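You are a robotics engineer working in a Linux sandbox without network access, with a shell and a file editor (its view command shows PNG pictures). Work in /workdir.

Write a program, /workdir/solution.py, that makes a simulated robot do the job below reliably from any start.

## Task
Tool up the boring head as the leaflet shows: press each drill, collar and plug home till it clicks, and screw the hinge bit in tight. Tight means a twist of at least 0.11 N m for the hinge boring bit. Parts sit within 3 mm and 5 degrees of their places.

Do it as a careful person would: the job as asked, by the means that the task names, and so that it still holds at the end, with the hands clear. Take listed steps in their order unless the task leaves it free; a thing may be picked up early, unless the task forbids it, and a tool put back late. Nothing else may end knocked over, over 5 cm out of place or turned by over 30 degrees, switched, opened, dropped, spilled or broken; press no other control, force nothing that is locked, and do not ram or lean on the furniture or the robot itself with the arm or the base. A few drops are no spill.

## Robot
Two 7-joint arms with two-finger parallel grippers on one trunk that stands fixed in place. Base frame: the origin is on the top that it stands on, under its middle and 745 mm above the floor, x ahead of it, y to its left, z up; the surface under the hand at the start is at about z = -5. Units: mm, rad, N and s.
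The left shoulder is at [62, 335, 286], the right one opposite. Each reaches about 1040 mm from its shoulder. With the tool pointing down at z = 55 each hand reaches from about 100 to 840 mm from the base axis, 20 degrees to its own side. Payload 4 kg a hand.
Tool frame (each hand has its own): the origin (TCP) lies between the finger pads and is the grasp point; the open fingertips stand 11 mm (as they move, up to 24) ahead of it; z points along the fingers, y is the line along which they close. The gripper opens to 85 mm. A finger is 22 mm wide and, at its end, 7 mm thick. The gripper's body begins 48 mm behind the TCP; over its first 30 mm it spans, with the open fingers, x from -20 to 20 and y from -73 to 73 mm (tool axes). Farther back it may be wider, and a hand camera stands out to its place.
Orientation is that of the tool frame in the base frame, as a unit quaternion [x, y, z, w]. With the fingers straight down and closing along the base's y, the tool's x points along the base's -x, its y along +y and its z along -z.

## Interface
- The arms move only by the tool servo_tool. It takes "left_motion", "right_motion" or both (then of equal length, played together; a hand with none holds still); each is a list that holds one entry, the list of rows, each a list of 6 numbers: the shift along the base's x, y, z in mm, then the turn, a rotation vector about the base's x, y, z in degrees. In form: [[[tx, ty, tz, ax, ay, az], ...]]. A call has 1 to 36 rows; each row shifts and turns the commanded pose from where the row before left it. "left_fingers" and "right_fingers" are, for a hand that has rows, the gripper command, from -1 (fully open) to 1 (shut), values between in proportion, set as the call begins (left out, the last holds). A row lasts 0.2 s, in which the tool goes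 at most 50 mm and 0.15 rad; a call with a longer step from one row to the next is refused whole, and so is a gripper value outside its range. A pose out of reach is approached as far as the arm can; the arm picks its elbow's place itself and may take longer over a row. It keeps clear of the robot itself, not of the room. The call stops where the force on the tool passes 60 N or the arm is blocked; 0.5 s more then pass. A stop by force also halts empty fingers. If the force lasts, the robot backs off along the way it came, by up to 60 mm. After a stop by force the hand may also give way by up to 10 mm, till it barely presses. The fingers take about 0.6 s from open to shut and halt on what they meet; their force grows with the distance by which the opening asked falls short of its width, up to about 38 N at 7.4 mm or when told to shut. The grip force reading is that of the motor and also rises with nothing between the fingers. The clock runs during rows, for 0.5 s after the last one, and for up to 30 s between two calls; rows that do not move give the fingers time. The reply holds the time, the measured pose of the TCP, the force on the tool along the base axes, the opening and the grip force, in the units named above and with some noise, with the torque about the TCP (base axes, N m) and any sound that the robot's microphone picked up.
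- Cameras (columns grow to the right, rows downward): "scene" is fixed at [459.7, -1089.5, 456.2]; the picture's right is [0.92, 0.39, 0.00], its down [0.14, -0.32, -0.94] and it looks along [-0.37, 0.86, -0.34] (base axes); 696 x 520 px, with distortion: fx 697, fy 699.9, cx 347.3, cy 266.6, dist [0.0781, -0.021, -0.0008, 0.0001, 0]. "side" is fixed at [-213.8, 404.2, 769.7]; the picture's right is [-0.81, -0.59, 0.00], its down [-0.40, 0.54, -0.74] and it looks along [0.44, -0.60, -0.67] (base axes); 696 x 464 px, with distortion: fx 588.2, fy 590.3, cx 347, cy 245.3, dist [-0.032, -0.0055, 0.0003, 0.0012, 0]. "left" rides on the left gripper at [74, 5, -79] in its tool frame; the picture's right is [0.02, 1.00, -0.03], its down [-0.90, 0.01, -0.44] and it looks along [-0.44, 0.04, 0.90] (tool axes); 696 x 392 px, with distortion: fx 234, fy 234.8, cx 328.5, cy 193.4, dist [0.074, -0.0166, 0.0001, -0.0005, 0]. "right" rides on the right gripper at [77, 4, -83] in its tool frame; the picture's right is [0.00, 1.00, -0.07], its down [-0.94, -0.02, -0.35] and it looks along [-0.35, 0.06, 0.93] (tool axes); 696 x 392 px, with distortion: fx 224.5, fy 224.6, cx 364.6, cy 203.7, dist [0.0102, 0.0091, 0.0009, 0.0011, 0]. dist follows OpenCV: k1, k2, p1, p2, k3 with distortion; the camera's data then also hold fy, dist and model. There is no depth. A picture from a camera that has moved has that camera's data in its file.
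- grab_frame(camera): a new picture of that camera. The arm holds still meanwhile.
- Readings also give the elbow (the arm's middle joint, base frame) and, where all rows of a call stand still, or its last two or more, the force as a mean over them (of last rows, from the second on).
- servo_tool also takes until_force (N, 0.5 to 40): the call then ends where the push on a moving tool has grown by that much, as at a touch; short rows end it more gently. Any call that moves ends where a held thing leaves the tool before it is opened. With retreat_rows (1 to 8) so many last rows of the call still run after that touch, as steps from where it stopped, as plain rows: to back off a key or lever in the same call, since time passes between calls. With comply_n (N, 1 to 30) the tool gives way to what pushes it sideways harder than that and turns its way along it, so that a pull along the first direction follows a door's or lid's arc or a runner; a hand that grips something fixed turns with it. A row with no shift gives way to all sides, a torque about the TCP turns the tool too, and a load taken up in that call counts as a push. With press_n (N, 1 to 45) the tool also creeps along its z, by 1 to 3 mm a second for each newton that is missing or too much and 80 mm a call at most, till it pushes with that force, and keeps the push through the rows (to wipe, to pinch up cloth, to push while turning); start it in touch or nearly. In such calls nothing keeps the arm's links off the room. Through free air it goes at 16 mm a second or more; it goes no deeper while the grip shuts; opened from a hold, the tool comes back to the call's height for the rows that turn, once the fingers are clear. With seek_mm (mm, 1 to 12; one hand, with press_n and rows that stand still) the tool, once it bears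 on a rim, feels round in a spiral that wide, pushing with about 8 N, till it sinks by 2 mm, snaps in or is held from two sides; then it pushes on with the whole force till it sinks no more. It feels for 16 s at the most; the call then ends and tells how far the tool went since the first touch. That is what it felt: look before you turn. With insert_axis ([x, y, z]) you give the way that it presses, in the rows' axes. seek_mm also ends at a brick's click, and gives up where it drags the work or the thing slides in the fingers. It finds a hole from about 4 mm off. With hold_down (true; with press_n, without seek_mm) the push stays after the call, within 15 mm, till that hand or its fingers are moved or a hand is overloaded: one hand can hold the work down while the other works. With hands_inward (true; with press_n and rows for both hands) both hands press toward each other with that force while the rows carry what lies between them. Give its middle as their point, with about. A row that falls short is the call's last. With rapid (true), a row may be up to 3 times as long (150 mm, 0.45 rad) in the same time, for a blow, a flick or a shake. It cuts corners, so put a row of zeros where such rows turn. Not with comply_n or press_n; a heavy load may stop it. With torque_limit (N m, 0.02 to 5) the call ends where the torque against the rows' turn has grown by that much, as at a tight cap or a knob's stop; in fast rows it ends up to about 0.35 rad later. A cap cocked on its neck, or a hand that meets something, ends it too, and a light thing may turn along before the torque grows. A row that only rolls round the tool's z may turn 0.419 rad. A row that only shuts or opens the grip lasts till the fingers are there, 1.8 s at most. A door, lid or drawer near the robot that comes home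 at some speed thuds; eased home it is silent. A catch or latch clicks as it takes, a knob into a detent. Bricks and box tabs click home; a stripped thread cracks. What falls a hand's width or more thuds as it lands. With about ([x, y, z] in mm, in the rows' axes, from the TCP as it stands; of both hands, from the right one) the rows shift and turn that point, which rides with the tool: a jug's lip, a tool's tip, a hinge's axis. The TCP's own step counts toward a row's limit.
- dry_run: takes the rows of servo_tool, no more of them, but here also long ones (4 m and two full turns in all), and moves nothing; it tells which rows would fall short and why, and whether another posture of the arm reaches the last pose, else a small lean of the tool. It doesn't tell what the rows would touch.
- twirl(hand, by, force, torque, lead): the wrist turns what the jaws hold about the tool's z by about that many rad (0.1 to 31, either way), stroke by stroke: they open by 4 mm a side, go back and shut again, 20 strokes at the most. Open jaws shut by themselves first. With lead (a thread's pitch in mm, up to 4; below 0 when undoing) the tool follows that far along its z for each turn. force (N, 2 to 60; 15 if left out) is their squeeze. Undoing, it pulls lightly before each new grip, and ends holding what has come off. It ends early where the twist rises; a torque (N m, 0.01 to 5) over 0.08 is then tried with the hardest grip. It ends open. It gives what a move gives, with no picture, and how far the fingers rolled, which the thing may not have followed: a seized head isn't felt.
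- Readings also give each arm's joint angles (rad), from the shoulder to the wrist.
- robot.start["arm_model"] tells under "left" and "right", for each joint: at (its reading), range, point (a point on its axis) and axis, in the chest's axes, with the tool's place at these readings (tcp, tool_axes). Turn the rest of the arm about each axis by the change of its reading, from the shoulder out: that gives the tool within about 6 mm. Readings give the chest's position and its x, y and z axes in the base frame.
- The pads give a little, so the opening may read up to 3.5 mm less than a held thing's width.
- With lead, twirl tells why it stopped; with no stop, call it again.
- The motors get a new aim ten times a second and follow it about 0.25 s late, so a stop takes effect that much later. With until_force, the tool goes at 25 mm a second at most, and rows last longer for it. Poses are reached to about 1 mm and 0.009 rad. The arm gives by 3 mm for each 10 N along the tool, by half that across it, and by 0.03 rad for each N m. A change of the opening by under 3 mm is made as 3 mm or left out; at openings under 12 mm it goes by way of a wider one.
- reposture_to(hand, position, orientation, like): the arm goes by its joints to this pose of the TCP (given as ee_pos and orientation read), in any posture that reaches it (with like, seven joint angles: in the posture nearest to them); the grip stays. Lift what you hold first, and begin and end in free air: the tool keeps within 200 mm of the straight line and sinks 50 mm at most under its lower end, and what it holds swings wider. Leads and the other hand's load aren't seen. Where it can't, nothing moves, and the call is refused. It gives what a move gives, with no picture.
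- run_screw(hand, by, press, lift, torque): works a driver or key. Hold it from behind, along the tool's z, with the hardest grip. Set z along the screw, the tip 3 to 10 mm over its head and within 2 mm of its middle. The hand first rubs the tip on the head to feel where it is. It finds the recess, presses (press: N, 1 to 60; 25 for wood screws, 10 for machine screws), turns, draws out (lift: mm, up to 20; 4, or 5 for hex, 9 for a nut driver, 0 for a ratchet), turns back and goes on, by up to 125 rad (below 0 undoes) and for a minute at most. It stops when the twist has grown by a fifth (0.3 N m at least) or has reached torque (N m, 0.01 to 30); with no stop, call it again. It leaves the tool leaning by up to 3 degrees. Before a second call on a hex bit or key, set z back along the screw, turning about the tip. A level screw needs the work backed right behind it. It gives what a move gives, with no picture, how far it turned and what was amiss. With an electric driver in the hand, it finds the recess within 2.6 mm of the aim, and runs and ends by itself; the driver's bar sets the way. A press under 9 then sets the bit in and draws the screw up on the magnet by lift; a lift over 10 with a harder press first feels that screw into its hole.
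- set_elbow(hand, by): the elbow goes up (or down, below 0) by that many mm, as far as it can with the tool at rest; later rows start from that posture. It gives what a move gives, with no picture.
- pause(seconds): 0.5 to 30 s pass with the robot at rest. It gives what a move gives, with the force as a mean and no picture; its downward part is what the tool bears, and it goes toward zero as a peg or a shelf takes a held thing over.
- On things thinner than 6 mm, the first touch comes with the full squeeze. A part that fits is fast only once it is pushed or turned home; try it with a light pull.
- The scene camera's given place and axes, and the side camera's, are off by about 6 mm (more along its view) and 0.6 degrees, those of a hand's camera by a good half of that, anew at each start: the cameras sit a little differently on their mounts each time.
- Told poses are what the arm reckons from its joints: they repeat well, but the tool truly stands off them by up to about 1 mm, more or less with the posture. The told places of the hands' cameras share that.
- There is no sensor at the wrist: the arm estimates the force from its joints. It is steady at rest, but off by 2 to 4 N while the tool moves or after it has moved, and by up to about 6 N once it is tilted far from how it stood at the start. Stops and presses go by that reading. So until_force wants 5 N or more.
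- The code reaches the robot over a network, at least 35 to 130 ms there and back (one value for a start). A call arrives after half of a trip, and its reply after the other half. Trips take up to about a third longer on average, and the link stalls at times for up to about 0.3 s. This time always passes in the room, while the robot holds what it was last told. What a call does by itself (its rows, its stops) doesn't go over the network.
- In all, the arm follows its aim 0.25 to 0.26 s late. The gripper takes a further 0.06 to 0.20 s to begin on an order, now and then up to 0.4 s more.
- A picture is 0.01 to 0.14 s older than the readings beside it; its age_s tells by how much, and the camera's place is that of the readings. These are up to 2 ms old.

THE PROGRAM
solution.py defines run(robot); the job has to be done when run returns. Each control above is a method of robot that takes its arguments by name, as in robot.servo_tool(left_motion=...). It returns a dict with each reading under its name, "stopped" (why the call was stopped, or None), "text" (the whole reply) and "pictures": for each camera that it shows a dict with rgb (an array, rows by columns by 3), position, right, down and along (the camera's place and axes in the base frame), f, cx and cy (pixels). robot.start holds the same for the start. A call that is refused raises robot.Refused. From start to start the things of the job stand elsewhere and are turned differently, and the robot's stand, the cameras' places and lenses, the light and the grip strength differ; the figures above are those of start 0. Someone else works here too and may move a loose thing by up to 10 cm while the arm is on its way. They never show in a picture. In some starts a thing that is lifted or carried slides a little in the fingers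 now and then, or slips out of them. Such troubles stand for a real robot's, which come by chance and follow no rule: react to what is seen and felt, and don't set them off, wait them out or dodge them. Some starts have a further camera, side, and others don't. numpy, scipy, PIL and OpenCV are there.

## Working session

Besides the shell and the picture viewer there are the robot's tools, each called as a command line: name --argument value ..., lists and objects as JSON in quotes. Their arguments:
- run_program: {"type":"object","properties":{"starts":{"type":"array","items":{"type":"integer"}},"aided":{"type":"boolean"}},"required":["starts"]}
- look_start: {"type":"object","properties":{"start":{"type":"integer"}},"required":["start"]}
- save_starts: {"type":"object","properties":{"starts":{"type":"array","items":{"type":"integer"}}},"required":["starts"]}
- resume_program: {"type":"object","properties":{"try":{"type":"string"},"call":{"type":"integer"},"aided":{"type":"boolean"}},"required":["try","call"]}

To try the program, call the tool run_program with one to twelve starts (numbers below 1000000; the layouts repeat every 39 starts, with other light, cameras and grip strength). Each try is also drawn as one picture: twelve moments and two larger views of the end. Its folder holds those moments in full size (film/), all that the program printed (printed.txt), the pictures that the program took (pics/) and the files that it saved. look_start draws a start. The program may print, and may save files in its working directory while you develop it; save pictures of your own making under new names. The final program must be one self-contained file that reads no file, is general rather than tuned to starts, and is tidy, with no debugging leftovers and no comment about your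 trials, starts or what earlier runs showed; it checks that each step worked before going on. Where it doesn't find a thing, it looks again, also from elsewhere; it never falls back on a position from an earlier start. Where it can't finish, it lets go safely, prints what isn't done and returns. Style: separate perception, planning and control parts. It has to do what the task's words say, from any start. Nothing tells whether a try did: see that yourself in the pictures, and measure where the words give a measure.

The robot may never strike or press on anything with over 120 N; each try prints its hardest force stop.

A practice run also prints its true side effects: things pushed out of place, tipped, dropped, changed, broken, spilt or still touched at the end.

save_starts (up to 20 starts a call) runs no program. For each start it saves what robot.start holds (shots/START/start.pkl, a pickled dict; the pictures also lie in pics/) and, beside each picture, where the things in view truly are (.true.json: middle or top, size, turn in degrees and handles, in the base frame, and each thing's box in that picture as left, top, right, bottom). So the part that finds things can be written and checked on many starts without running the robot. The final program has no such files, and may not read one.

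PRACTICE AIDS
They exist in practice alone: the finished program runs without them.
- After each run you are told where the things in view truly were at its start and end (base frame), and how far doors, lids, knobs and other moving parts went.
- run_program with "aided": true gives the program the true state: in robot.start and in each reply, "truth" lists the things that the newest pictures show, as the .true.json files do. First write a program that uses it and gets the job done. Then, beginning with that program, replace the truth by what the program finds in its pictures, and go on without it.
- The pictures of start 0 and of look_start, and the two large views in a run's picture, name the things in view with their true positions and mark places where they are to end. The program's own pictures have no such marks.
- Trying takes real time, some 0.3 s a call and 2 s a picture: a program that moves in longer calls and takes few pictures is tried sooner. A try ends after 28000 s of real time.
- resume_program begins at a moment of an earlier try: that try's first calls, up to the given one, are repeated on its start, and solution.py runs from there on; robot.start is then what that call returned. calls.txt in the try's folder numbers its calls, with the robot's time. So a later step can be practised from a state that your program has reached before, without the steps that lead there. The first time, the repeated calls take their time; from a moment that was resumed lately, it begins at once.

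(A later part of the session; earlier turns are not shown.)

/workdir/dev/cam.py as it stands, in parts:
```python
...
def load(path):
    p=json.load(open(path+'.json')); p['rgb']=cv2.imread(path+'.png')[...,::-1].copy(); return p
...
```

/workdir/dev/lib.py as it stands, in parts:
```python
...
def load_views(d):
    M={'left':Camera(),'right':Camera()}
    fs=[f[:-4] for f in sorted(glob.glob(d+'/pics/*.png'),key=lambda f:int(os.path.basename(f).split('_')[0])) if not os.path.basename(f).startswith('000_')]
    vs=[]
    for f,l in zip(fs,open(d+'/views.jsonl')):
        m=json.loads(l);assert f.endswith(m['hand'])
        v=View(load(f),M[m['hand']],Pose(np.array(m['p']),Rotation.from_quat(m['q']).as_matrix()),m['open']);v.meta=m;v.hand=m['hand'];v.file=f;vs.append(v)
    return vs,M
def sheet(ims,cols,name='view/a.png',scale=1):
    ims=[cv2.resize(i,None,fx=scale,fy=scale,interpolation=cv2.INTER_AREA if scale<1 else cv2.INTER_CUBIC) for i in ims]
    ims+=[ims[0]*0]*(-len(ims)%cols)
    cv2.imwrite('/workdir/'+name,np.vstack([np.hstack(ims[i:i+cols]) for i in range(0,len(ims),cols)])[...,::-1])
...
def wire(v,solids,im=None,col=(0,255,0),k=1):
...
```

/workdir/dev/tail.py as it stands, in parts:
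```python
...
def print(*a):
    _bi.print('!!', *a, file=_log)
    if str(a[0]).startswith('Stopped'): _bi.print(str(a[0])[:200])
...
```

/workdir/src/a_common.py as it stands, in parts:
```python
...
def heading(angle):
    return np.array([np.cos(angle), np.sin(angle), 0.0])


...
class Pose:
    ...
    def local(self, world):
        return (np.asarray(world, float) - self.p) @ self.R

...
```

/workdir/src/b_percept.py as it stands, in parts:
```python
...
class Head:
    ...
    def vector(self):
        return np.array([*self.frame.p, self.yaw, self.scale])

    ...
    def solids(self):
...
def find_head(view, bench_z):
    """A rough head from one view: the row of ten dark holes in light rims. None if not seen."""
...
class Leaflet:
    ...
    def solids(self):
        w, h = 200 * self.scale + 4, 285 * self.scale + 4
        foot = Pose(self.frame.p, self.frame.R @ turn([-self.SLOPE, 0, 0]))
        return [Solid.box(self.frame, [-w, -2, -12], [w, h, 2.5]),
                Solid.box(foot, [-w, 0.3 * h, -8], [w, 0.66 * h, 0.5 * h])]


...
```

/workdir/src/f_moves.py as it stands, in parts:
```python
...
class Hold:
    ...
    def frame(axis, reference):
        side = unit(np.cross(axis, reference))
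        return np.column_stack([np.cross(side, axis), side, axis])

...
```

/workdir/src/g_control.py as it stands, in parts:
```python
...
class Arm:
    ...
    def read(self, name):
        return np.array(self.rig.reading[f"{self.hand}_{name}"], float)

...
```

```bash
cd /workdir; cat dev/lib.py; cat runs/025_start25/log.txt | cut -c1-250; ls runs/025_start25 runs/025_start25/pics; cat src/b_percept.py
```

```text
import pickle,re,time,sys,glob,json,os
sys.path.insert(0,'/workdir/dev')
from cam import load
exec(''.join(open(f).read() for f in sorted(glob.glob('/workdir/src/*.py'))))
np.set_printoptions(suppress=True,precision=2,linewidth=200)
def dbg(*a): pass
def load_views(d):
    M={'left':Camera(),'right':Camera()}
    fs=[f[:-4] for f in sorted(glob.glob(d+'/pics/*.png'),key=lambda f:int(os.path.basename(f).split('_')[0])) if not os.path.basename(f).startswith('000_')]
    vs=[]
    for f,l in zip(fs,open(d+'/views.jsonl')):
        m=json.loads(l);assert f.endswith(m['hand'])
        v=View(load(f),M[m['hand']],Pose(np.array(m['p']),Rotation.from_quat(m['q']).as_matrix()),m['open']);v.meta=m;v.hand=m['hand'];v.file=f;vs.append(v)
    return vs,M
def sheet(ims,cols,name='view/a.png',scale=1):
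    ims=[cv2.resize(i,None,fx=scale,fy=scale,interpolation=cv2.INTER_AREA if scale<1 else cv2.INTER_CUBIC) for i in ims]
    ims+=[ims[0]*0]*(-len(ims)%cols)
    cv2.imwrite('/workdir/'+name,np.vstack([np.hstack(ims[i:i+cols]) for i in range(0,len(ims),cols)])[...,::-1])
def truths(vs):
    seen={}
    for v in vs:
        for t in v.meta['truth'] or []:
            if not any(t['name']==u['name'] and norm(np.subtract(t['centre'],u['centre']))<8 for u in seen.values()): seen[len(seen)]=t
    return list(seen.values())
def session(d):
    """views, head (calibrated; cached)"""
    vs,M=load_views(d)
    f=d+'/cal.pkl'
    if not os.path.exists(f):
        H=next(h for h in (find_head(v,-5.) for v in vs) if h)
        H,e=calibrate(vs[:25],H); pickle.dump((H.vector(),{h:M[h].mount for h in M}),open(f,'wb'))
    x,m=pickle.load(open(f,'rb'))
    for h in M: M[h].mount=m[h]
    balance_colours(vs[:25],Head.from_vector(x))
    return vs,Head.from_vector(x)
def crop(v,p,half,n=160):
    """picture of a ball of radius half around p, resampled upright"""
    z=unit(p-v.pose.p);x=unit(np.cross(v.pose.R[:,1],z));y=np.cross(z,x)
    g=grid(np.linspace(-half,half,n),np.linspace(-half,half,n))
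    return v.sample(p+g[...,:1]*x+g[...,1:2]*y).astype(np.uint8)
NAMES={'blanking plug':'plug','countersink collar':'collar','hinge boring bit':'hinge bit'}
def pshow(patch,part=None,n=130):
    inv=np.linalg.inv(np.float32([[1 / 3, 1.2, -0.9], [1 / 3, 0, 1.8], [1 / 3, -1.2, -0.9]]))
    im=np.exp(patch.tones@inv)-10; im=np.clip(im*min(3,110/np.median(im)),0,255)*(0.6+0.4*patch.clear[...,None])
    k=n/len(im);im=cv2.resize(im.astype(np.uint8),(n,n))
    if part:
        o,ax,an=patch.frames(part.shape,part.vector()[None]);L=(o+part.shape.points@ax)[0];w=part.shape.weights[int(round(an[0]/part.shape.ANGLES[1]))]
        px=(L[:,:2]*patch.zoom/L[:,2:]+patch.n+0.5)*k-0.5
        for (x,y),ww in zip(px,w):
            if ww>0 and 0<=x<n-1 and 0<=y<n-1: im[int(round(y)),int(round(x))]=(255,255,0) if ww>1 else (255,0,255)
    return im
def wire(v,solids,im=None,col=(0,255,0),k=1):
    im=cv2.resize(np.clip(v.rgb*min(2.5,100/np.median(v.rgb)),0,255).astype(np.uint8),None,fx=k,fy=k) if im is None else im
    for s in solids:
        h=s.half;t=np.linspace(-1,1,40);L=[]
        if s.round:
            L=[np.stack([h[0]*np.cos(t*np.pi),h[0]*np.sin(t*np.pi),0*t+z*h[2]],1) for z in(-1,1)]
            d=unit(np.cross(s.pose.local(v.pose.p),UP));L+=[q*d*h[0]+t[:,None]*UP*h[2] for q in(-1,1)]
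        else: L=[np.roll(np.stack([t,0*t+a,0*t+b],1),r,1)*h for r in range(3) for a in(-1,1) for b in(-1,1)]
        for l in L:
            w=s.pose.world(l);ok=v.sees(w,[s]) | v.sees(w+unit(v.pose.p-w),[s])
            for x,y in (v.project(w)[ok]+0.5)*k-0.5: im[int(round(y)),int(round(x))]=col
    return im
def cut(v,im,p,n,k=1):
    x,y=(v.project(np.array(p,float))*k).astype(int);im=np.pad(im,((n,n),(n,n),(0,0)));return im[y+n//2:y+n//2+n,x+n//2:x+n//2+n]
def topview(solids,c,half=110,n=260,z0=-10):
    g=grid(np.linspace(-half,half,n),np.linspace(half,-half,n))+[c[0],c[1],0];o=np.array([c[0],c[1],20000.]);d=np.full((n,n),np.inf)
    for s in solids:
        if s.pose.p[2]<420: d=np.minimum(d,s.entry(o,g-o))
    z=np.nan_to_num(20000*(1-d),neginf=-20)
    return cv2.applyColorMap(np.uint8(np.clip(np.sqrt(np.maximum(z-z0+3,0))*17,0,255)),cv2.COLORMAP_TURBO)[...,::-1].copy()
1 1s/1 servo l motion=[-8,5.9,33,0,0,0,3] -> [534.5, -21.3, 335.4] F [-0.1, 1.0, -1.5] T 0.03 o 85.1 
2 3s/1 servo l motion=[-40.2,29.7,35,0,0,0,4] -> [494.2, 9.2, 370.4] F [-0.6, 1.5, -1.1] T 0.17 o 85.1 
3 4s/2 servo r motion=[-3,9.5,16.9,0,0,0,2] -> [162.9, -651.8, 335.2] F [0.7, 1.1, -0.2] T -0.03 o 85.1 
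4 5s/2 servo r motion=[-15.2,47.6,35,0,0,0,4] -> [147.2, -604.4, 370.1] F [0.4, -2.3, 0.7] T -0.04 o 85.1 
5 6s/3 repos r  -> [106.9, -594.6, 369.7] F [1.2, -0.4, 0.0] T 0.01 o 85.1 {'dq': 0.01, 'q': [-1.39, -0.1, 0.01, 1.75, 0.0, 1.5, -1.89]}
6 10s/5 repos l  -> [290.2, -170.3, 334.7] F [0.2, 2.5, -2.6] T 0.05 o 85.1 {'dq': 0.01, 'q': [0.96, 0.63, -0.39, 0.92, 0.23, 1.63, 1.67]}
7 10s/5 servo l motion=[0,0,0,0,0,0,1] -> [290.2, -170.2, 334.7] F [0.1, 2.5, -2.6] T 0.02 o 85.1 
8 LOOK left view 0
runs/025_start25:
log.txt
pics
printed.txt
solution.py
views.jsonl

runs/025_start25/pics:
000_left.json
000_left.png
000_right.json
000_right.png
000_scene.json
000_scene.png
000_side.json
000_side.png
009_left.json
009_left.png
# ======================================================================================
# Perception
# ======================================================================================

class Camera:
    """What is learnt about one hand camera: the error of its seat on the hand (a shift in mm and
    a turn in mrad, in camera axes), and its colour cast."""

    def __init__(self):
        self.mount, self.cast = np.zeros(6), np.zeros(3, np.float32)


class View:
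    """A hand camera's picture, with the pose and opening of that hand."""

    def __init__(self, picture, camera, tool, opening):
        self.camera, self.tool, self.opening = camera, tool, opening
        self.rgb = np.ascontiguousarray(picture["rgb"])
        axes = np.column_stack([picture["right"], picture["down"], picture["along"]])
        self.told = Pose(np.array(picture["position"], float), Rotation.from_matrix(axes).as_matrix())
        self.focal = np.array([picture["f"], picture.get("fy", picture["f"])], float)
        self.centre = np.array([picture["cx"], picture["cy"]], float)
        self.dist = np.array(picture.get("dist", np.zeros(5)), float)
        self.size = np.array(self.rgb.shape[1::-1])
        self._pose = None, None

    def mounted(self, mount):
        return Pose(self.told.world(mount[:3]), self.told.R @ turn(mount[3:] / 1000))

    @property
    def pose(self):
        if self._pose[0] is not self.camera.mount:
            self._pose = self.camera.mount, self.mounted(self.camera.mount)
        return self._pose[1]

    def _distort(self, xy):
        k1, k2, p1, p2, k3 = self.dist
        x, y = xy[..., 0], xy[..., 1]
        r2 = np.minimum(x * x + y * y, 4.0)
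        gain = 1 + r2 * (k1 + r2 * (k2 + r2 * k3))
        return np.stack([x * gain + 2 * p1 * x * y + p2 * (r2 + 2 * x * x),
                         y * gain + 2 * p2 * x * y + p1 * (r2 + 2 * y * y)], axis=-1)

    def project(self, points, pose=None):
        c = (pose or self.pose).local(points)
        xy = np.clip(c[..., :2] / np.maximum(c[..., 2:], 1e-3), -5, 5)
        return self._distort(xy) * self.focal + self.centre

    def rays(self, pixels):
        """Unit directions of the lines of sight through pixels."""
        seen = (np.asarray(pixels, float) - self.centre) / self.focal
        xy = seen.copy()
        for _ in range(12):
            xy += 0.8 * (seen - self._distort(xy))
        return unit(np.concatenate([xy, np.ones_like(xy[..., :1])], axis=-1)) @ self.pose.R.T

    def on_level(self, pixels, z):
        rays = self.rays(pixels)
        return self.pose.p + rays * (z - self.pose.p[2]) / np.minimum(rays[..., 2:], -1e-3)

    def sample(self, points, image=None):
        """The picture's values (or those of an image made from it) at points in space."""
        image = self.rgb.astype(np.float32) if image is None else image
        pixels = self.project(points).astype(np.float32)
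        flat = pixels.reshape(-1, 2)
        padded = np.resize(flat, (len(flat) // 512 + 1, 512, 2))
        values = cv2.remap(image, padded, None, cv2.INTER_LINEAR, borderMode=cv2.BORDER_REPLICATE)
        values = values.reshape(-1, *image.shape[2:])[:len(flat)]
        return values.reshape(pixels.shape[:-1] + image.shape[2:])

    def own_fingers(self):
        tip, gap = fingertip_reach(self.opening), self.opening / 2
        solids = [Solid.box(self.tool, [-21, -75, -100], [21, 75, -47])]
        for side in (-1, 1):
            for x, inner, outer, back, front in ((11.5, -0.3, 8, 38, -0.5), (9, 7, 14, 38, 5),
                                                 (20, 0, 35, 75, 37), (20, -gap / 2, 35, 75, 52)):
                y = sorted([side * (gap + inner), side * (gap + outer)])
                solids.append(Solid.box(self.tool, [-x, y[0], tip - back], [x, y[1], tip - front]))
        return solids

    def sees(self, points, solids=(), border=3):
        """Which points are in the picture, and hidden neither by the fingers nor by solids."""
        pixels = self.project(points)
        seen = ((pixels > border) & (pixels < self.size - 1 - border)).all(axis=-1)
        rays = (points - self.pose.p)[seen]
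        free = np.ones(len(rays), bool)
        for solid in [*self.own_fingers(), *solids]:
            to_middle = solid.pose.p - self.pose.p
            near = norm(np.cross(rays, to_middle)) < norm(solid.half) * norm(rays)
            free[near] &= solid.entry(self.pose.p, rays[near]) >= 1
        seen[seen] = free
        return seen


def grid(xs, ys, z=0.0):
    x, y = np.meshgrid(xs, ys)
    return np.stack([x, y, np.full(x.shape, float(z))], axis=-1)


def peaks(score, least, apart):
    """Rows and columns of the local maxima of a map, best first."""
    found = np.argwhere((score >= ndimage.maximum_filter(score, apart)) & (score > least))
    return found[np.argsort(-score[tuple(found.T)])]


def fine_peak(score):
    """Column and row of a map's maximum, between the cells, and its value."""
    row, column = np.add(np.unravel_index(score[1:-1, 1:-1].argmax(), np.subtract(score.shape, 2)), 1)

    def offset(a, b, c):
        return float(np.clip((c - a) / max(4 * b - 2 * a - 2 * c, 1e-9), -1, 1))
    place = [column + offset(*score[row, column - 1:column + 2]),
             row + offset(*score[row - 1:row + 2, column])]
    return np.array(place), float(score[row, column])


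@dataclass
class Head:
    """The boring head. Its frame lies mid-row on the chucks' tops, with x toward the hinge
    spindle; `scale` is the size of the whole kit against the drawing."""
    frame: Pose
    scale: float

    SOCKETS = np.array([[32.0 * i - 154, 0, 0] for i in range(9)] + [[154.0, 0, 0]])
    HEIGHT = 92.0

    @staticmethod
    def from_vector(x):
        return Head(Pose(np.array(x[:3]), turn(UP * x[3])), float(x[4]))

    def vector(self):
        return np.array([*self.frame.p, self.yaw, self.scale])

    @property
    def yaw(self):
        return float(np.arctan2(self.frame.R[1, 0], self.frame.R[0, 0]))

    @property
    def sockets(self):
        return self.frame.world(self.SOCKETS * self.scale)

    @property
    def bench_z(self):
        return self.frame.p[2] - self.HEIGHT * self.scale

    def solids(self):
        s = self.scale
        solids = [Solid.box(self.frame, np.multiply([-199, -49, -92], s), np.multiply([199, 49, -86], s)),
                  Solid.box(self.frame, np.multiply([-177, -35, -86], s), np.multiply([177, 35, -24], s))]
        for socket, radius in zip(self.sockets, [11] * 9 + [15]):
            solids.append(Solid.rod(socket - 24 * s * UP, socket, radius * s))
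        for bolt in self.frame.world(grid([-190, 190], [-40, 40], -86).reshape(-1, 3) * s):
            solids.append(Solid.rod(bolt, bolt + 5 * s * UP, 5.5 * s))
        return solids


def find_head(view, bench_z):
    """A rough head from one view: the row of ten dark holes in light rims. None if not seen."""
    step = 1.5
    level = bench_z + 0.96 * Head.HEIGHT
    reach = np.arange(-450, 450, step)
    points = grid(view.pose.p[0] + reach, view.pose.p[1] + reach, level)
    shade = np.log(view.sample(points).min(axis=-1) + 15)
    pits = cv2.GaussianBlur(shade, (0, 0), 5.0 / step) - cv2.GaussianBlur(shade, (0, 0), 2.6 / step)
    pits[~view.sees(points)] = -1
    cells = peaks(pits, 0.03, 9)[:120]
    a, b = (cells[i.ravel()] for i in np.indices((len(cells), len(cells))))
    keep = np.abs(norm(b - a) * step / 128 - 0.96) < 0.13
    a, b = a[keep], b[keep]
    best, row = 0.04, None
    for first in range(5 if len(a) else 0):
        share = (Head.SOCKETS[:, 0] - Head.SOCKETS[first, 0]) / 128
        share = np.concatenate([share, share[:9] + 0.07, share[:9] - 0.07])
        at = a[:, None] + share[:, None] * (b - a)[:, None]
        value = ndimage.map_coordinates(pits, at.transpose(2, 0, 1), order=1, cval=-1)
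        score = np.sort(value[:, :10], axis=1)[:, :5].mean(axis=1) - np.maximum(value[:, 10:], 0).mean(axis=1)
        if score.max() > best:
            best, row = score.max(), at[score.argmax(), :10]
    if row is None:
        return None
    first, last = points[0, 0] + np.column_stack([row[[0, -1], ::-1] * step, [0, 0]])
    along = last - first
    return Head.from_vector([*(first + last) / 2, np.arctan2(along[1], along[0]), norm(along) / 308])


def find_hole(view, guess, radius, search, least=0.7):
    """The middle of a dark round hole that lies level near `guess`, or None."""
    step = 0.25
    n, m = int(1.75 * radius / step), int(search / step)
    span = np.arange(-n - m, n + m + 1) * step
    shade = view.sample(guess + grid(span, span)).mean(axis=-1)
    distance = norm(grid(span[m:-m], span[m:-m]))
    pixel = norm(guess - view.pose.p) / view.focal[0]
    pattern = np.tanh((distance - radius) / pixel).astype(np.float32)
    mask = ((distance < 1.75 * radius) & (distance > radius - 4 * pixel)).astype(np.float32)
    score = cv2.matchTemplate(shade, pattern, cv2.TM_CCOEFF_NORMED, mask=mask)
    place, quality = fine_peak(np.nan_to_num(score, posinf=0, neginf=0))
    if quality < least or np.abs(place - m).max() > m - 1:
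        return None
    return guess + np.append((place - m) * step, 0)


def sight_sockets(view, head, search):
    """The numbers and pixels of the empty sockets that a view shows clearly."""
    sockets = head.sockets
    rims = sockets[:, None] + 11 * np.array([heading(a) for a in np.arange(6) * np.pi / 3])
    clear = view.sees(rims).all(axis=1) & (unit(view.pose.p - sockets)[:, 2] > 0.55)
    found = {i: find_hole(view, sockets[i], 5.4 * head.scale, search) for i in np.flatnonzero(clear)}
    numbers = [i for i, place in found.items() if place is not None]
    return np.array(numbers, int), view.project(np.reshape([found[i] for i in numbers], (-1, 3)))


def calibrate(views, head):
    """Fits the head and the cameras' seats to the sockets seen from many sides. Gives the head
    and the remaining error in pixels."""
    cameras = list(dict.fromkeys(view.camera for view in views))
    end = 5 + 6 * len(cameras)
    error = np.inf
    for search in (14, 5, 3):
        sightings = [(view, *sight_sockets(view, head, search)) for view in views]
        sightings = [s for s in sightings if len(s[1]) >= 3]
        if not sightings:
            break

        def misses(x):
            sockets = Head.from_vector(x).sockets
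            seats = dict(zip(cameras, x[5:end].reshape(-1, 6)))
            return np.concatenate([
                (view.project(sockets[numbers] + sway, view.mounted(seats[view.camera])) - pixels).ravel()
                for (view, numbers, pixels), sway in zip(sightings, x[end:].reshape(-1, 3))])

        def residuals(x):
            return np.concatenate([misses(x) / 0.25, x[5:end] / np.resize([4, 4, 4, 8, 8, 8], end - 5), x[end:] / 0.3])

        start = np.concatenate([head.vector(), *(camera.mount for camera in cameras), np.zeros(3 * len(sightings))])
        x = least_squares(residuals, start, loss="soft_l1", f_scale=2.0, x_scale="jac").x
        head, error = Head.from_vector(x), float(np.median(np.abs(misses(x))))
        for camera, seat in zip(cameras, x[5:end].reshape(-1, 6)):
            camera.mount = seat
    return head, error


def tones(rgb):
    """Log brightness, red against blue, and green against both."""
    mix = np.float32([[1 / 3, 1.2, -0.9], [1 / 3, 0, 1.8], [1 / 3, -1.2, -0.9]])
    return np.log(np.float32(rgb) + 10) @ mix


def balance_colours(views, head):
    """Takes each camera's colour cast from the head's grey top plate."""
    plate = head.frame.world(grid(range(-160, 161, 8), [-27, -22, 22, 27], -24).reshape(-1, 3) * head.scale)
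    for camera in {view.camera for view in views}:
        greys = np.vstack([tones(view.sample(plate))[view.sees(plate + UP, head.solids())]
                           for view in views if view.camera is camera])
        if len(greys):
            camera.cast[1:] = np.median(greys, axis=0)[1:]


@dataclass
class Leaflet:
    """The leaflet on its easel. Its frame lies mid-way along the lower edge, with x to the reader's
    right and y up the sheet; the sheet measures 400 by 285 times `scale`."""
    frame: Pose
    scale: float

    SLOPE = np.radians(60)
    DRAWINGS = ((-183, -73, 178, 206, 1.0), (-54, 54, 149, 175, 0.5), (73, 182, 154, 180, 0.5),
                (-54, 54, 44, 73, 1.0), (70, 186, 46, 75, 0.9), (-140, -119, 68, 88, 0.8),
                (-190, -10, 260, 280, 0.5), (68, 186, 115, 129, 0.45))

    @staticmethod
    def at(x, bench_z):
        axes = turn(UP * x[2]) @ turn([Leaflet.SLOPE, 0, 0])
        return Leaflet(Pose(np.array([x[0], x[1], bench_z + 6]), axes), float(x[3]))

    def solids(self):
        w, h = 200 * self.scale + 4, 285 * self.scale + 4
        foot = Pose(self.frame.p, self.frame.R @ turn([-self.SLOPE, 0, 0]))
        return [Solid.box(self.frame, [-w, -2, -12], [w, h, 2.5]),
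                Solid.box(foot, [-w, 0.3 * h, -8], [w, 0.66 * h, 0.5 * h])]


def find_leaflet(views, head):
    """Fits the sheet, with its dark drawings, to the views. None if it is not there."""
    pattern = np.full((405, 520), 0.45, np.float32)
    pattern[60:345, 60:460] = 1
    for left, right, low, high, dark in Leaflet.DRAWINGS:
        pattern[60 + low:60 + high, 260 + left:260 + right] = 1 - dark
    shades, masks = [], []
    for view in views:
        pixels = grid(np.arange(0, view.size[0], 4), np.arange(0, view.size[1], 4))[..., :2]
        mask = view.sees(view.pose.p + 200 * view.rays(pixels)).astype(np.float32)
        masks.append(cv2.erode(cv2.resize(mask, tuple(view.size)), np.ones((13, 13))))
        shades.append(np.log(view.rgb.min(axis=-1).astype(np.float32) + 25))

    def scorer(blur, step):
        spots = grid(np.arange(-230, 231, step), np.arange(-30, 280, step)).reshape(-1, 3)
        expected = cv2.GaussianBlur(pattern, (0, 0), blur)[60 + spots[:, 1].astype(int), 260 + spots[:, 0].astype(int)]
        images = [np.dstack([cv2.GaussianBlur(s * m, (0, 0), blur * 0.6)
                             / (cv2.GaussianBlur(m, (0, 0), blur * 0.6) + 1e-4), m]) for s, m in zip(shades, masks)]

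        def score(xs):
            points = np.array([Leaflet.at(x, head.bench_z).frame.world(spots * x[3]) for x in xs])
            total = weights = 0
            for view, image in zip(views, images):
                value, weight = np.moveaxis(view.sample(points, image), -1, 0)
                share = weight.mean(axis=1)
                weight = weight / (weight.sum(axis=1, keepdims=True) + 1e-6)
                a, b = (v - (weight * v).sum(axis=1, keepdims=True) for v in (value, expected))
                spread = np.sqrt((weight * a * a).sum(axis=1) * (weight * b * b).sum(axis=1) + 1e-5)
                total, weights = total + share * (weight * a * b).sum(axis=1) / spread, weights + share
            return total / (weights + 0.1)
        return score

    xs = np.array([[*head.frame.world([u, v, 0])[:2], head.yaw + yaw, 1.07] for u in range(-240, 241, 20)
                   for v in range(60, 300, 14) for yaw in np.radians(range(-28, 29, 7))])
    rng = np.random.default_rng(0)
    for blur, step, keep in ((12, 14, 40), (7, 9, 12), (4, 7, 6), (2, 6, 4)):
        score = scorer(blur, step)
        for _ in range(5):
            values = np.concatenate([score(part) for part in np.array_split(xs, len(xs) // 200 + 1)])
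            best = xs[np.argsort(-values)[:keep]]
            tries = np.repeat(best, 120 // keep, axis=0)
            xs = np.vstack([best, tries + rng.normal(size=tries.shape) * blur * [0.6, 0.6, 0.004, 0.003]])
    return Leaflet.at(xs[0], head.bench_z) if values.max() > 0.5 else None
```

```bash
cd /workdir; export OMP_NUM_THREADS=1 OPENBLAS_NUM_THREADS=1; cat > /tmp/h.py <<'E'
exec(open('/workdir/dev/lib.py').read())
vs,M=load_views('runs/025_start25')
v=vs[0]
t=time.time();H=find_head(v,-5.);print(H and H.vector(),time.time()-t)
for t in v.meta['truth'] or []:
    if 'head' in t['name'] or 'leaf' in t['name']: print({k:t[k] for k in t if k!='box'})
if H:
    sh=np.array([62,335,286.])
    print(H.frame.local(sh), min(H.frame.local(sh+270*heading(b))[0] for b in np.arange(0,6.3,.05)))
    sheet([wire(v,H.solids())],1)
E
timeout 200 python3 /tmp/h.py
```

```text
[ 174.2  -216.89   83.32    1.58    1.03] 0.16303014755249023
{'name': 'boring head leaflet', 'centre': [512.0, -200.0, 131.0], 'size': [444.0, 204.0, 280.0], 'yaw': -93.0, 'tilt': 0, 'foot_top_z': [-9.0, 271.0]}
[553.13 105.92 202.68] 283.20289314213755
```

View /workdir/view/a.png

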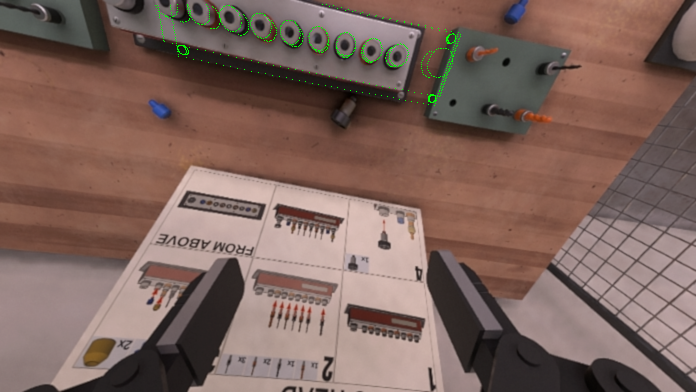

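```bash
cd /workdir; cat > /tmp/h2.py <<'E'
import json,glob,numpy as np
rows=[]
for n in range(39):
    found={}
    for f in glob.glob(f'shots/{n}/pics/*.true.json')+glob.glob(f'shots/{n}/*.true.json'):
        d=json.load(open(f)); d=d if isinstance(d,list) else d.get('things',d.get('truth'))
        for t in d:
            if t['name'] in('boring head','boring head leaflet') : found[t['name']]=t
    h=found.get('boring head');l=found.get('boring head leaflet')
    print(n,h and (h.get('centre') or h.get('top'),h['yaw']),l and (l['centre'][:2],l['yaw']))
E
python3 /tmp/h2.py; ls shots/25 shots/25/pics
```

```text
0 None ([490.0, -139.0], -97.0)
1 None ([414.0, -101.0], -79.0)
2 None ([655.0, -143.0], -64.0)
3 None ([502.0, 59.0], -47.0)
4 None ([380.0, 122.0], -52.0)
5 None ([544.0, -312.0], -84.0)
6 None ([498.0, -233.0], -99.0)
7 None ([553.0, -181.0], -81.0)
8 None ([455.0, -199.0], -70.0)
9 None ([604.0, -293.0], -96.0)
10 None ([517.0, -245.0], -81.0)
11 None ([557.0, 42.0], -53.0)
12 None ([516.0, -154.0], -85.0)
13 None ([502.0, -368.0], -87.0)
14 None ([587.0, -365.0], -89.0)
15 None ([581.0, -286.0], -90.0)
16 None ([523.0, 24.0], -57.0)
17 None ([536.0, -48.0], -35.0)
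18 None ([508.0, -232.0], -84.0)
19 None ([601.0, -145.0], -68.0)
20 None ([511.0, -134.0], -88.0)
21 None ([457.0, -61.0], -64.0)
22 None ([590.0, -92.0], -80.0)
23 None ([552.0, -260.0], -82.0)
24 None ([470.0, -111.0], -96.0)
25 None ([512.0, -200.0], -93.0)
26 None None
27 None ([504.0, 2.0], -47.0)
28 None ([502.0, 52.0], -45.0)
29 None ([532.0, -131.0], -82.0)
30 None ([461.0, -94.0], -83.0)
31 None ([582.0, -50.0], -84.0)
32 None ([481.0, -54.0], -41.0)
33 None ([562.0, -183.0], -83.0)
34 None ([594.0, -31.0], -60.0)
35 None ([635.0, -228.0], -91.0)
36 None ([639.0, -104.0], -60.0)
37 None ([435.0, -248.0], -102.0)
38 None ([606.0, -289.0], -91.0)
shots/25:
pics
start.pkl

shots/25/pics:
000_left.json
000_left.png
000_left.true.json
000_right.json
000_right.png
000_right.true.json
000_scene.json
000_scene.png
000_scene.true.json
000_side.json
000_side.png
000_side.true.json
```

```bash
cd /workdir; cat src/i_fit.py; cat src/g_control.py
```

```text
class Fitter:
    """Carries out one of the leaflet's steps, a move at a time, and checks each. It remembers where
    the part was last seen, which tool poses have failed, and at which places a close look missed it."""
    ATTEMPTS = 24
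    THREAD_START, THREAD_LEAD, LEAST_WINDING = 5.7, 1.15 / (2 * np.pi), 12.0

    def __init__(self, bench, name, socket):
        self.bench, self.rig, self.name = bench, bench.rig, name
        self.seat = seat_for(name, bench.shapes[name], bench.head, socket)
        self.last_seen, self.shunned, self.doubted = None, [], []
        self.wound = 0.0

    def fit(self):
        """Brings a part to the seat, taking up the work again after setbacks. A part that is left
        standing in the seat is by turns sent home there and taken out again."""
        self.rig.clicks = 0
        in_seat = False
        for _ in range(self.ATTEMPTS):
            part = self.choose()
            in_seat = not in_seat and self.is_in_seat(part)
            with tolerated():
                if self.finish(part) if in_seat else self.carry(part):
                    self.bench.fitted.append(self.seat.part)
                    return
            for arm in self.rig.arms.values():
                self.empty_hand(arm)
        raise Setback(f"the {self.name} could not be fitted")

    def is_in_seat(self, part):
        return part.upright and norm((part.p - self.seat.part.p)[:2]) < 4

    def standing(self):
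        """The part as it would stand in the seat after what has been done to it so far."""
        if self.seat.kind == "thread":
            height = max(self.THREAD_START - self.THREAD_LEAD * self.wound, 0)
        else:
            height = 0.0 if self.rig.clicked else 2.0
        return replace(self.seat.part, p=self.seat.part.at(height))

    def choose(self):
        """The loose part to go on with; one that has got lost is looked for first."""
        bench, name, standing = self.bench, self.name, self.standing()
        if name in bench.missing():
            if self.last_seen is not None and norm((self.last_seen - standing.p)[:2]) < 30 and bench.confirm(standing, []):
                bench.loose.append(standing)
            elif self.last_seen is not None or not bench.loose_named(name):
                with bench.keeping_clear_of(standing):
                    bench.search(name, self.last_seen)
        self.last_seen = None
        if not bench.loose_named(name):
            raise Setback(f"the {name} was not found")
        part = min(bench.loose_named(name), key=lambda part: norm(part.p - standing.p) - 1000 * part.upright)
        if self.is_in_seat(part):
            part.p, part.axis = standing.p, UP
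        return part

    def route(self, part):
        """The moves to the seat. A part that no hand can get at is forgotten, to be looked at anew."""
        try:
            return self.bench.route(part, self.seat, self.shunned)
        except Setback:
            self.forget(part)
            raise

    def forget(self, part):
        self.bench.loose.remove(part)
        self.last_seen = part.centre

    def carry(self, part):
        """Makes the next move on a part's route. Tells whether the part is then home."""
        move = self.route(part)[0]
        dbg('MOVE', part.name, move.hand, move.station.kind, move.hold.kind, move.hold.part.axis, round(move.cost, 1))
        arm, station = self.rig.arms[move.hand], move.station
        self.grasp(arm, part, move.hold, move.take)
        self.lift(arm, move.take)
        if station.kind == "thread":
            self.start_thread(arm, move.put)
            return self.screw(arm, move.put)
        self.put(arm, station, move.put)
        if station.kind == "seat" and self.rig.clicked and self.bench.confirm(station.part, [arm.look()]):
            return True
        self.bench.loose.append(replace(station.part))
        return False

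    def finish(self, part):
        """Grips a part anew where it stands in the seat, and sends it home. Tells whether it then is."""
        dbg('FINISH', part.name)
        move = self.route(part)[-1]
        arm, reach = self.rig.arms[move.hand], move.put
        self.grasp(arm, part, move.hold, replace(reach, pose=reach.pose.shifted(part.p - self.seat.part.p)))
        if self.seat.kind == "thread":
            arm.lower_to(-3, reach.pose, 8, 6)
            return self.screw(arm, reach)
        arm.press_home(reach.pose)
        arm.let_go(reach.opening)
        arm.glide(reach.hover)
        return self.rig.clicked or self.push_home()

    def approach(self, arm, reach):
        try:
            self.bench.go(arm, reach.hover, reach.posture)
        except Setback:
            self.shunned.append(reach.pose)
            raise

    def sight(self, arm, part, reach):
        """Closes in on a part, and gives the pose for gripping it where the hand's camera finds it.
        A part that was missed from close by, and then found at the same place again, is taken on trust."""
        trusted = any(norm(part.centre - place) < 4 for place in self.doubted)
        views = []
        for pose in (reach.hover, reach.pose.shifted(25 * reach.way)):
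            arm.glide(pose)
            views.append(arm.look())
            found = self.bench.find_again(views, part)
            if found and norm(found.centre - part.centre) < 4 and angle_between(found.axis, part.axis) < 0.2:
                continue
            if not trusted:
                self.doubted.append(part.centre)
                self.forget(part)
                self.bench.loose += [found] if found else []
                arm.glide(reach.hover)
                raise Setback(f"the {part.name} is not where it was")
            found = part
        return reach.pose.turned(swing(part.axis, found.axis), part.centre).shifted(found.centre - part.centre)

    def grasp(self, arm, part, hold, reach):
        arm.set_opening(min(arm.opening, reach.opening))
        self.approach(arm, reach)
        arm.set_opening(reach.opening)
        pose = reach.pose if self.is_in_seat(part) else self.sight(arm, part, reach)
        self.forget(part)
        arm.glide(pose.shifted(22 * reach.way))
        touched = arm.glide(pose, speed=25, until_force=8)
        blocked = touched and norm(arm.pose.p - pose.p) > 2.5
        if touched:
            arm.glide(arm.aim.shifted((0.7 + fingertip_reach(hold.width) - fingertip_reach(reach.opening)) * reach.way))
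        if blocked or not arm.grip(hold):
            if arm.opening < 2:
                self.bench.empty_grips.append(part.centre)
            self.back_off(arm, reach, "could not be gripped")

    def lift(self, arm, reach):
        if arm.glide(arm.aim.shifted(22 * reach.way), speed=25, until_force=40) and arm.holding:
            self.back_off(arm, reach, "is stuck")
        arm.glide(reach.hover)
        self.check_hold(arm)

    def back_off(self, arm, reach, trouble):
        self.shunned.append(reach.pose)
        arm.let_go(reach.opening)
        arm.glide(reach.hover)
        raise Setback(f"the {self.name} {trouble}")

    def check_hold(self, arm):
        if not arm.holding:
            raise Setback(f"the {self.name} slipped in the fingers")

    def bring(self, arm, station, reach):
        """Carries the held part to just above a station. Gives how deep it is to go in."""
        self.approach(arm, reach)
        self.check_hold(arm)
        self.last_seen = station.part.centre
        depth = station.depth - (reach.pose.world(arm.hold.part.p) - station.part.p)[2]
        arm.lower_to(depth + 8, reach.pose, 25, 8)
        return depth

    def put(self, arm, station, reach):
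        """Leaves the held part at a station, pressed in if that is a seat, and draws the hand back."""
        seated, depth = reach.pose, self.bring(arm, station, reach)
        if station.kind == "flat":
            arm.lower_to(-8, seated, 6, 5)
        elif not arm.feed(seated, depth) or station.kind == "seat" and not arm.press_home(seated):
            self.withdraw(arm, reach)
        elif station.kind == "hole":
            arm.lower_to(0.5, seated, 15, 6)
        dbg('PUT', self.rig.clicked, arm.pose.p - seated.p)
        arm.let_go(reach.opening)
        arm.glide(arm.aim.shifted(reach.hover.p - seated.p))

    def withdraw(self, arm, reach):
        """Lifts a part that did not go in. If a collar is gone, the fingers may have the drill instead."""
        self.shunned.append(reach.pose)
        if self.name == "collar" and not arm.holding:
            arm.let_go(reach.opening)
        arm.glide(reach.hover, speed=40)
        raise Setback(f"the {self.name} did not go in")

    def start_thread(self, arm, reach):
        """Sets the held hinge bit onto the start of the thread."""
        self.bring(arm, self.seat, reach)
        arm.lower_to(0, reach.pose, 8, 6)
        self.wound = 0.0
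        dbg('touch', arm.height_over(reach.pose))
        if not arm.holding or abs(arm.height_over(reach.pose) - self.THREAD_START) > 2.3 + len(self.shunned) / 2:
            self.withdraw(arm, reach)

    def screw(self, arm, reach):
        """Winds the hinge bit in, stroke by stroke. Tells whether it came to bear well over the twist
        asked for; if it does so early, it has only jammed."""
        hold, start, before = arm.hold, arm.aim, self.wound
        stalls = 0
        for _ in range(int(45 / reach.sweep) + 4):
            if not arm.holding:
                break
            angle, twist = arm.stroke(self.seat.part.p, reach.sweep, reach.opening)
            self.wound += angle
            stalls = stalls + 1 if twist > arm.TIGHT else 0
            dbg('stroke', round(angle, 2), round(twist, 2), round(self.wound, 1))
            if stalls >= (1 if self.wound > self.LEAST_WINDING else 3):
                break
            arm.glide(start.shifted(-min(self.THREAD_LEAD * (self.wound - before), self.THREAD_START) * UP))
            arm.grip(hold)
        arm.let_go(reach.opening)
        arm.glide(reach.hover)
        return stalls > 0 and self.wound > self.LEAST_WINDING

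    def push_home(self):
        """Presses on the part in the seat with the fingertips. Tells whether it clicked."""
        part, planner = self.seat.part, self.bench.planner(None)
        options = [(push.cost + reach.cost, arm, push, reach) for push in pushes_for(part) for arm in self.rig.arms.values()
                   for reach in [planner.reach(arm.hand, push, part, 0.0, 1.0)] if reach]
        if not options:
            return False
        _, arm, push, reach = min(options, key=lambda option: option[0])
        with self.bench.keeping_clear_of(part):
            self.approach(arm, reach)
        arm.set_opening(reach.opening)
        if not arm.lower_to(8, reach.pose, 25, 6):
            arm.set_opening(push.width)
            arm.press_home(reach.pose)
            dbg('PUSH', part.name, True, self.rig.clicked, arm.height_over(reach.pose))
            arm.glide(arm.aim.shifted(UP))
            arm.set_opening(reach.opening)
        arm.glide(reach.hover)
        return self.rig.clicked

    def empty_hand(self, arm):
        """Sets down what a hand still holds after a setback, so that it can be gripped anew."""
        tried = []
        for _ in range(4):
            with tolerated():
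                if arm.loaded:
                    self.set_down(arm, tried)
        with tolerated():
            if arm.loaded:
                self.go_over_free_spot(arm)
        if arm.hold:
            self.last_seen = arm.pose.p
        if arm.loaded:
            arm.unload(self.bench.head.bench_z)
        arm.hold = None

    def set_down(self, arm, tried):
        """Puts the held part, as it now sits in the fingers, at a station that has not been tried."""
        held = find_in_hand(arm.look(), arm.hold.part) or arm.hold.part
        arm.hold = replace(arm.hold, part=held, width=round(arm.opening + 1))
        holes, flats, beds = self.bench.stations(held.carried_by(arm.pose))
        planner = self.bench.planner(None)
        for station in ([] if tried else holes) + flats + beds:
            reach = all(norm(station.part.p - place) > 5 for place in tried) and planner.put(arm.hand, arm.hold, station, 1.0)
            if reach:
                tried.append(station.part.p)
                self.put(arm, station, reach)
                self.bench.loose.append(station.part)
                return

    def go_over_free_spot(self, arm):
        _, flats, _ = self.bench.stations(arm.hold.part.carried_by(arm.pose))
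        space = self.bench.space(arm, ahead=True)
        for station, yaw in product(flats[::-1], np.arange(8) * np.pi / 4):
            line = [Pose(station.part.at(station.part.shape.foot + height), pointing_down(yaw)) for height in (130, 75, 20)]
            posture, _ = space.posture_for(line, arm.joints)
            if posture is not None and space.hand_room(line[:1])[0] > 10:
                self.bench.go(arm, line[0], posture)
                return


def run(robot):
    bench = Bench(Rig(robot))
    steps = list(STEPS)
    try:
        bench.survey()
        while steps:
            Fitter(bench, *steps[0]).fit()
            steps.pop(0)
    except Setback as setback:
        print(f"Stopped: {setback}. Not done: " + ", ".join(f"{name} at socket {socket + 1}" for name, socket in steps))
    for arm in bench.rig.arms.values() if bench.head else ():
        with tolerated():
            bench.park(arm)
# ======================================================================================
# Control
# ======================================================================================

class Refusal(Setback):
    """The robot refused a call, and nothing moved."""


class Rig:
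    """The robot and its latest readings."""

    def __init__(self, robot):
        self.robot = robot
        self.reading = robot.start
        self.clicks = 0
        self.arms = {hand: Arm(self, hand) for hand in ("left", "right")}

    def call(self, control, **arguments):
        try:
            reply = getattr(self.robot, control)(**arguments)
        except self.robot.Refused as refusal:
            raise Refusal(f"{control} was refused: {refusal}") from None
        if "time_s" in reply:
            self.reading = reply
        heard = str(reply.get("heard"))
        self.clicks += heard.count("snap") + heard.count("click") - heard.count("pop")
        return reply

    @property
    def clicked(self):
        """Whether more parts have clicked home than have popped out since the count was last cleared."""
        return self.clicks > 0

    def other(self, arm):
        return next(a for a in self.arms.values() if a is not arm)


class Arm:
    """One arm with its gripper and camera. `aim` is the pose that it was last told to take,
    `hold` how it holds a part, if it has one."""
    HARDEST_PRESS = 50.0
    TIGHT, PROOF = 0.28, 0.05

    def __init__(self, rig, hand):
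        self.rig, self.hand = rig, hand
        self.model = ArmModel(rig.reading, hand)
        self.aim, self.hold = self.pose, None
        self.camera = Camera()
        self.refused = []

    def read(self, name):
        return np.array(self.rig.reading[f"{self.hand}_{name}"], float)

    @property
    def pose(self):
        return Pose(self.read("ee_pos"), Rotation.from_quat(self.read("orientation")).as_matrix())

    @property
    def joints(self):
        return self.read("joint angles")

    @property
    def opening(self):
        return float(self.read("opening"))

    @property
    def loaded(self):
        """Whether the part is still between the fingers at all."""
        return bool(self.hold) and self.opening > 2

    @property
    def holding(self):
        """Whether the fingers stand as wide as the held part is."""
        if not self.hold or self.hold.kind == "skew":
            return bool(self.hold) and self.opening > 6
        return -5.0 < self.opening - self.hold.width < 2.5

    def height_over(self, pose):
        return float(self.pose.p[2] - pose.p[2])

    def look(self):
        picture = self.rig.call("grab_frame", camera=self.hand)["pictures"][self.hand]
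        return View(picture, self.camera, self.pose, self.opening)

    def _rows(self, rows, **options):
        motion = {f"{self.hand}_motion": [np.asarray(rows, float).tolist()]}
        return self.rig.call("servo_tool", **motion, **options)["stopped"]

    def rest(self, rows=1, **options):
        return self._rows(np.zeros((rows, 6)), **options)

    def set_opening(self, opening):
        if abs(opening - self.opening) > 1.5:
            self.rest(**{f"{self.hand}_fingers": float(np.clip(1 - opening / 42.5, -1, 1))})

    def grip(self, hold):
        """Shuts the fingers; tells whether they have the part."""
        self.set_opening(0)
        self.hold = hold
        return self.holding

    def let_go(self, opening):
        """Opens in two steps, so that the pads come off the part gently."""
        if self.hold:
            self.set_opening(self.opening + 5)
        self.set_opening(max(opening, self.opening))
        self.hold = None

    def glide(self, goal, speed=120.0, **options):
        """Moves the aim along a straight line; tells why the arm stopped early, or None."""
        shift, spin = goal.p - self.aim.p, rotvec_of(goal.R @ self.aim.R.T)
        count = int(np.clip(max(norm(shift) / (0.2 * speed), norm(spin) / 0.12), 0, 34)) + 1
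        row = np.concatenate([shift, np.degrees(spin)]) / count
        stopped = self._rows([row] * count + [np.zeros(6)], **options)
        if stopped and "row's line" in stopped:
            self.aim = self.aim.shifted((self.pose.p - self.aim.p) @ unit(shift) * unit(shift))
        else:
            self.aim = self.pose if stopped else goal
        return stopped

    def lower_to(self, height, over, speed, force):
        """Goes straight down to a height over a pose; tells whether it met something before."""
        return bool(self.glide(self.aim.shifted((over.p[2] + height - self.aim.p[2]) * UP), speed, until_force=force))

    def unload(self, level):
        """Goes straight down toward a level until it touches something, lets go there and comes back."""
        start = self.aim
        self.lower_to(level + 20, BASE, 25, 6)
        self.let_go(self.opening + 12)
        self.glide(start)

    def travel(self, path, goal=None):
        """Follows postures; the last one is brought exactly to `goal`, if that is given."""
        for q in path:
            hops = np.linspace(self.joints, q, int(np.abs(q - self.joints)[:6].max() / 0.8) + 2)[1:]
            for k, hop in enumerate(hops):
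                exact = goal is not None and q is path[-1] and k == len(hops) - 1
                pose = goal if exact else self.model.pose(hop)
                try:
                    reply = self.rig.call("reposture_to", hand=self.hand, position=pose.p.tolist(),
                                          orientation=Rotation.from_matrix(pose.R).as_quat().tolist(), like=hop.tolist())
                except Refusal:
                    self.refused += [(self.joints + hop) / 2, hop]
                    raise
                self.aim = self.pose if reply["stopped"] else pose
                if reply["stopped"]:
                    raise Setback(f"the {self.hand} arm stopped on its way: {reply['stopped']}")

    def feed(self, seated, depth):
        """Lowers the held part by `depth` into or onto its counterpart, feeling for the way if it
        lands on the rim. Tells whether it went in."""
        def entered():
            return self.holding and (self.rig.clicked or self.height_over(seated) < max(depth - 5, 1.5))

        for spiral in (3, 6, 0):
            if not entered():
                self.lower_to(max(depth - 8, 0), seated, 10, 6)
            if spiral and self.holding and not entered():
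                self.rest(3, press_n=9, seek_mm=spiral, insert_axis=[0, 0, -1])
                self.aim = self.pose
        return entered()

    def press_home(self, seated):
        """Pushes straight down, harder and harder, until the part clicks. Tells whether it clicked
        or at least bore the push."""
        self.lower_to(1.5, seated, 25, 12)
        for _ in range(24):
            force = self.read("force")[2]
            if self.rig.clicked or norm(self.read("force")) > self.HARDEST_PRESS or self.height_over(seated) < -6:
                break
            self.glide(self.aim.shifted(-(3.0 if force < 36 else 1.5) * UP), speed=10)
        self.glide(Pose(np.append(self.aim.p[:2], self.pose.p[2]), self.aim.R))
        return self.rig.clicked or force > self.HARDEST_PRESS / 3

    def circle(self, about, angle, step, **options):
        """Turns the hand round an upright axis, by about `step` a row; tells how far it got."""
        calls, turned = int(abs(angle) / (30 * step)) + 1, 0.0
        count = int(abs(angle) / calls / step) + 1
        rows = [[0, 0, 0, 0, 0, np.degrees(angle) / calls / count]] * count + [[0] * 6]
        for _ in range(calls):
            stopped = self._rows(rows, about=((about - self.aim.p) * [1, 1, 0]).tolist(), **options)
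            goal, turned = self.aim.turned(turn(angle / calls * UP), about), turned + angle / calls
            self.aim = self.pose if stopped else goal
            if stopped:
                return turned + rotvec_of(self.aim.R @ goal.R.T)[2]
        return turned

    def stroke(self, about, sweep, opening):
        """Turns the held part clockwise until it resists, by `sweep` at the most, lets go and turns
        back. Gives the angle and the twist that the part bore just before the fingers came off it."""
        angle = self.circle(about, self.PROOF - sweep, 0.055, torque_limit=0.35)
        angle += self.circle(about, -self.PROOF, 0.03)
        loaded = self.read("wrist_torque")[2]
        self.let_go(opening)
        twist = loaded - self.read("wrist_torque")[2]
        self.circle(about, -angle, 0.14)
        return -angle, twist
```

```bash
cd /workdir; grep -H "^# head" runs/*/log.txt | sed 's/runs\/[0-9]*_start//; s/\/log.txt:# head//' | sort -n | awk '!s[$1%39]++'
```

```text
0 [ 211.48 -211.81   80.67   -1.63    0.94] 0.0750502889237481
1 [ 168.11 -243.24   81.1    -1.45    0.92] 0.06954254871742194
2 [ 328.55 -200.04   81.67   -1.02    0.99] 0.08242320153323135
3 [ 318.33 -178.45   85.97   -1.04    0.97] 0.05459219395339687
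4 [230.26 -76.28  83.75  -0.93   1.  ] 0.06011881666364616
5 [ 242.36 -232.95   78.4    -1.49    0.97] 0.0794741560765857
6 [ 238.78 -227.59   84.87   -1.49    0.93] 0.08922496231087962
7 [ 299.15 -238.36   80.43   -1.43    0.93] 0.08333512827925915
8 [ 232.99 -231.54   89.81   -1.42    0.99] 0.09364568228696157
9 [ 275.3  -264.31   87.95   -1.62    0.98] 0.06600366938997126
10 [ 213.36 -209.76   85.11   -1.35    0.99] 0.07987780083549012
11 [ 339.75 -203.8    79.35   -1.01    0.97] 0.059085892738522716
12 [ 295.6  -158.47   77.85   -1.45    0.95] 0.10094981446047768
13 [ 235.61 -250.09   90.5    -1.53    1.  ] 0.08739529791483847
14 [ 277.21 -256.44   87.     -1.67    1.  ] 0.07440811790527846
15 [ 311.19 -200.67   79.52   -1.53    0.96] 0.07349771905266778
16 [266.48 -94.79  79.48  -1.04   0.93] 0.08342594225101152
17 [ 293.43 -158.31   81.65   -0.95    0.93] 0.07133257779999269
18 [ 260.67 -264.89   83.68   -1.64    0.95] 0.08077048785253993
19 [ 299.57 -221.46   83.53   -1.32    1.  ] 0.05961372906118356
20 [ 194.86 -218.74   79.4    -1.6     0.93] 0.06505515205815016
21 [ 224.07 -147.05   78.92   -1.04    0.96] 0.05878756787089401
22 [ 286.17 -237.52   86.22   -1.53    0.97] 0.07226128650404462
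23 [ 270.71 -203.14   82.22   -1.42    0.96] 0.06721185444556
24 [ 212.67 -195.62   78.97   -1.51    0.95] 0.08477806789568376
26 [ 259.   -272.11   82.42   -1.69    0.97] 0.08701015280820457
27 [230.71 -98.53  80.32  -0.95   0.93] 0.05902613570856374
28 [ 238.4  -125.8    83.72   -0.94    0.97] 0.10548610152162041
29 [ 218.32 -216.5    80.34   -1.59    0.96] 0.10338568847265606
30 [ 258.71 -204.03   85.19   -1.36    0.96] 0.06705957692287257
31 [ 302.4  -217.16   80.84   -1.38    0.98] 0.08488560469915285
32 [ 220.71 -141.52   80.28   -1.03    0.99] 0.06281627633784126
33 [ 278.76 -173.41   81.82   -1.49    0.95] 0.06611356890303455
34 [ 276.16 -143.31   78.37   -0.9     0.95] 0.07028355714786017
35 [ 321.16 -206.62   84.33   -1.42    0.93] 0.055657487785126136
36 [ 301.62 -174.39   87.88   -0.99    0.97] 0.055037689180039706
37 [ 228.9  -255.22   81.72   -1.75    0.95] 0.06303809982008346
38 [ 306.61 -217.12   88.05   -1.42    0.98] 0.064454187700278
```

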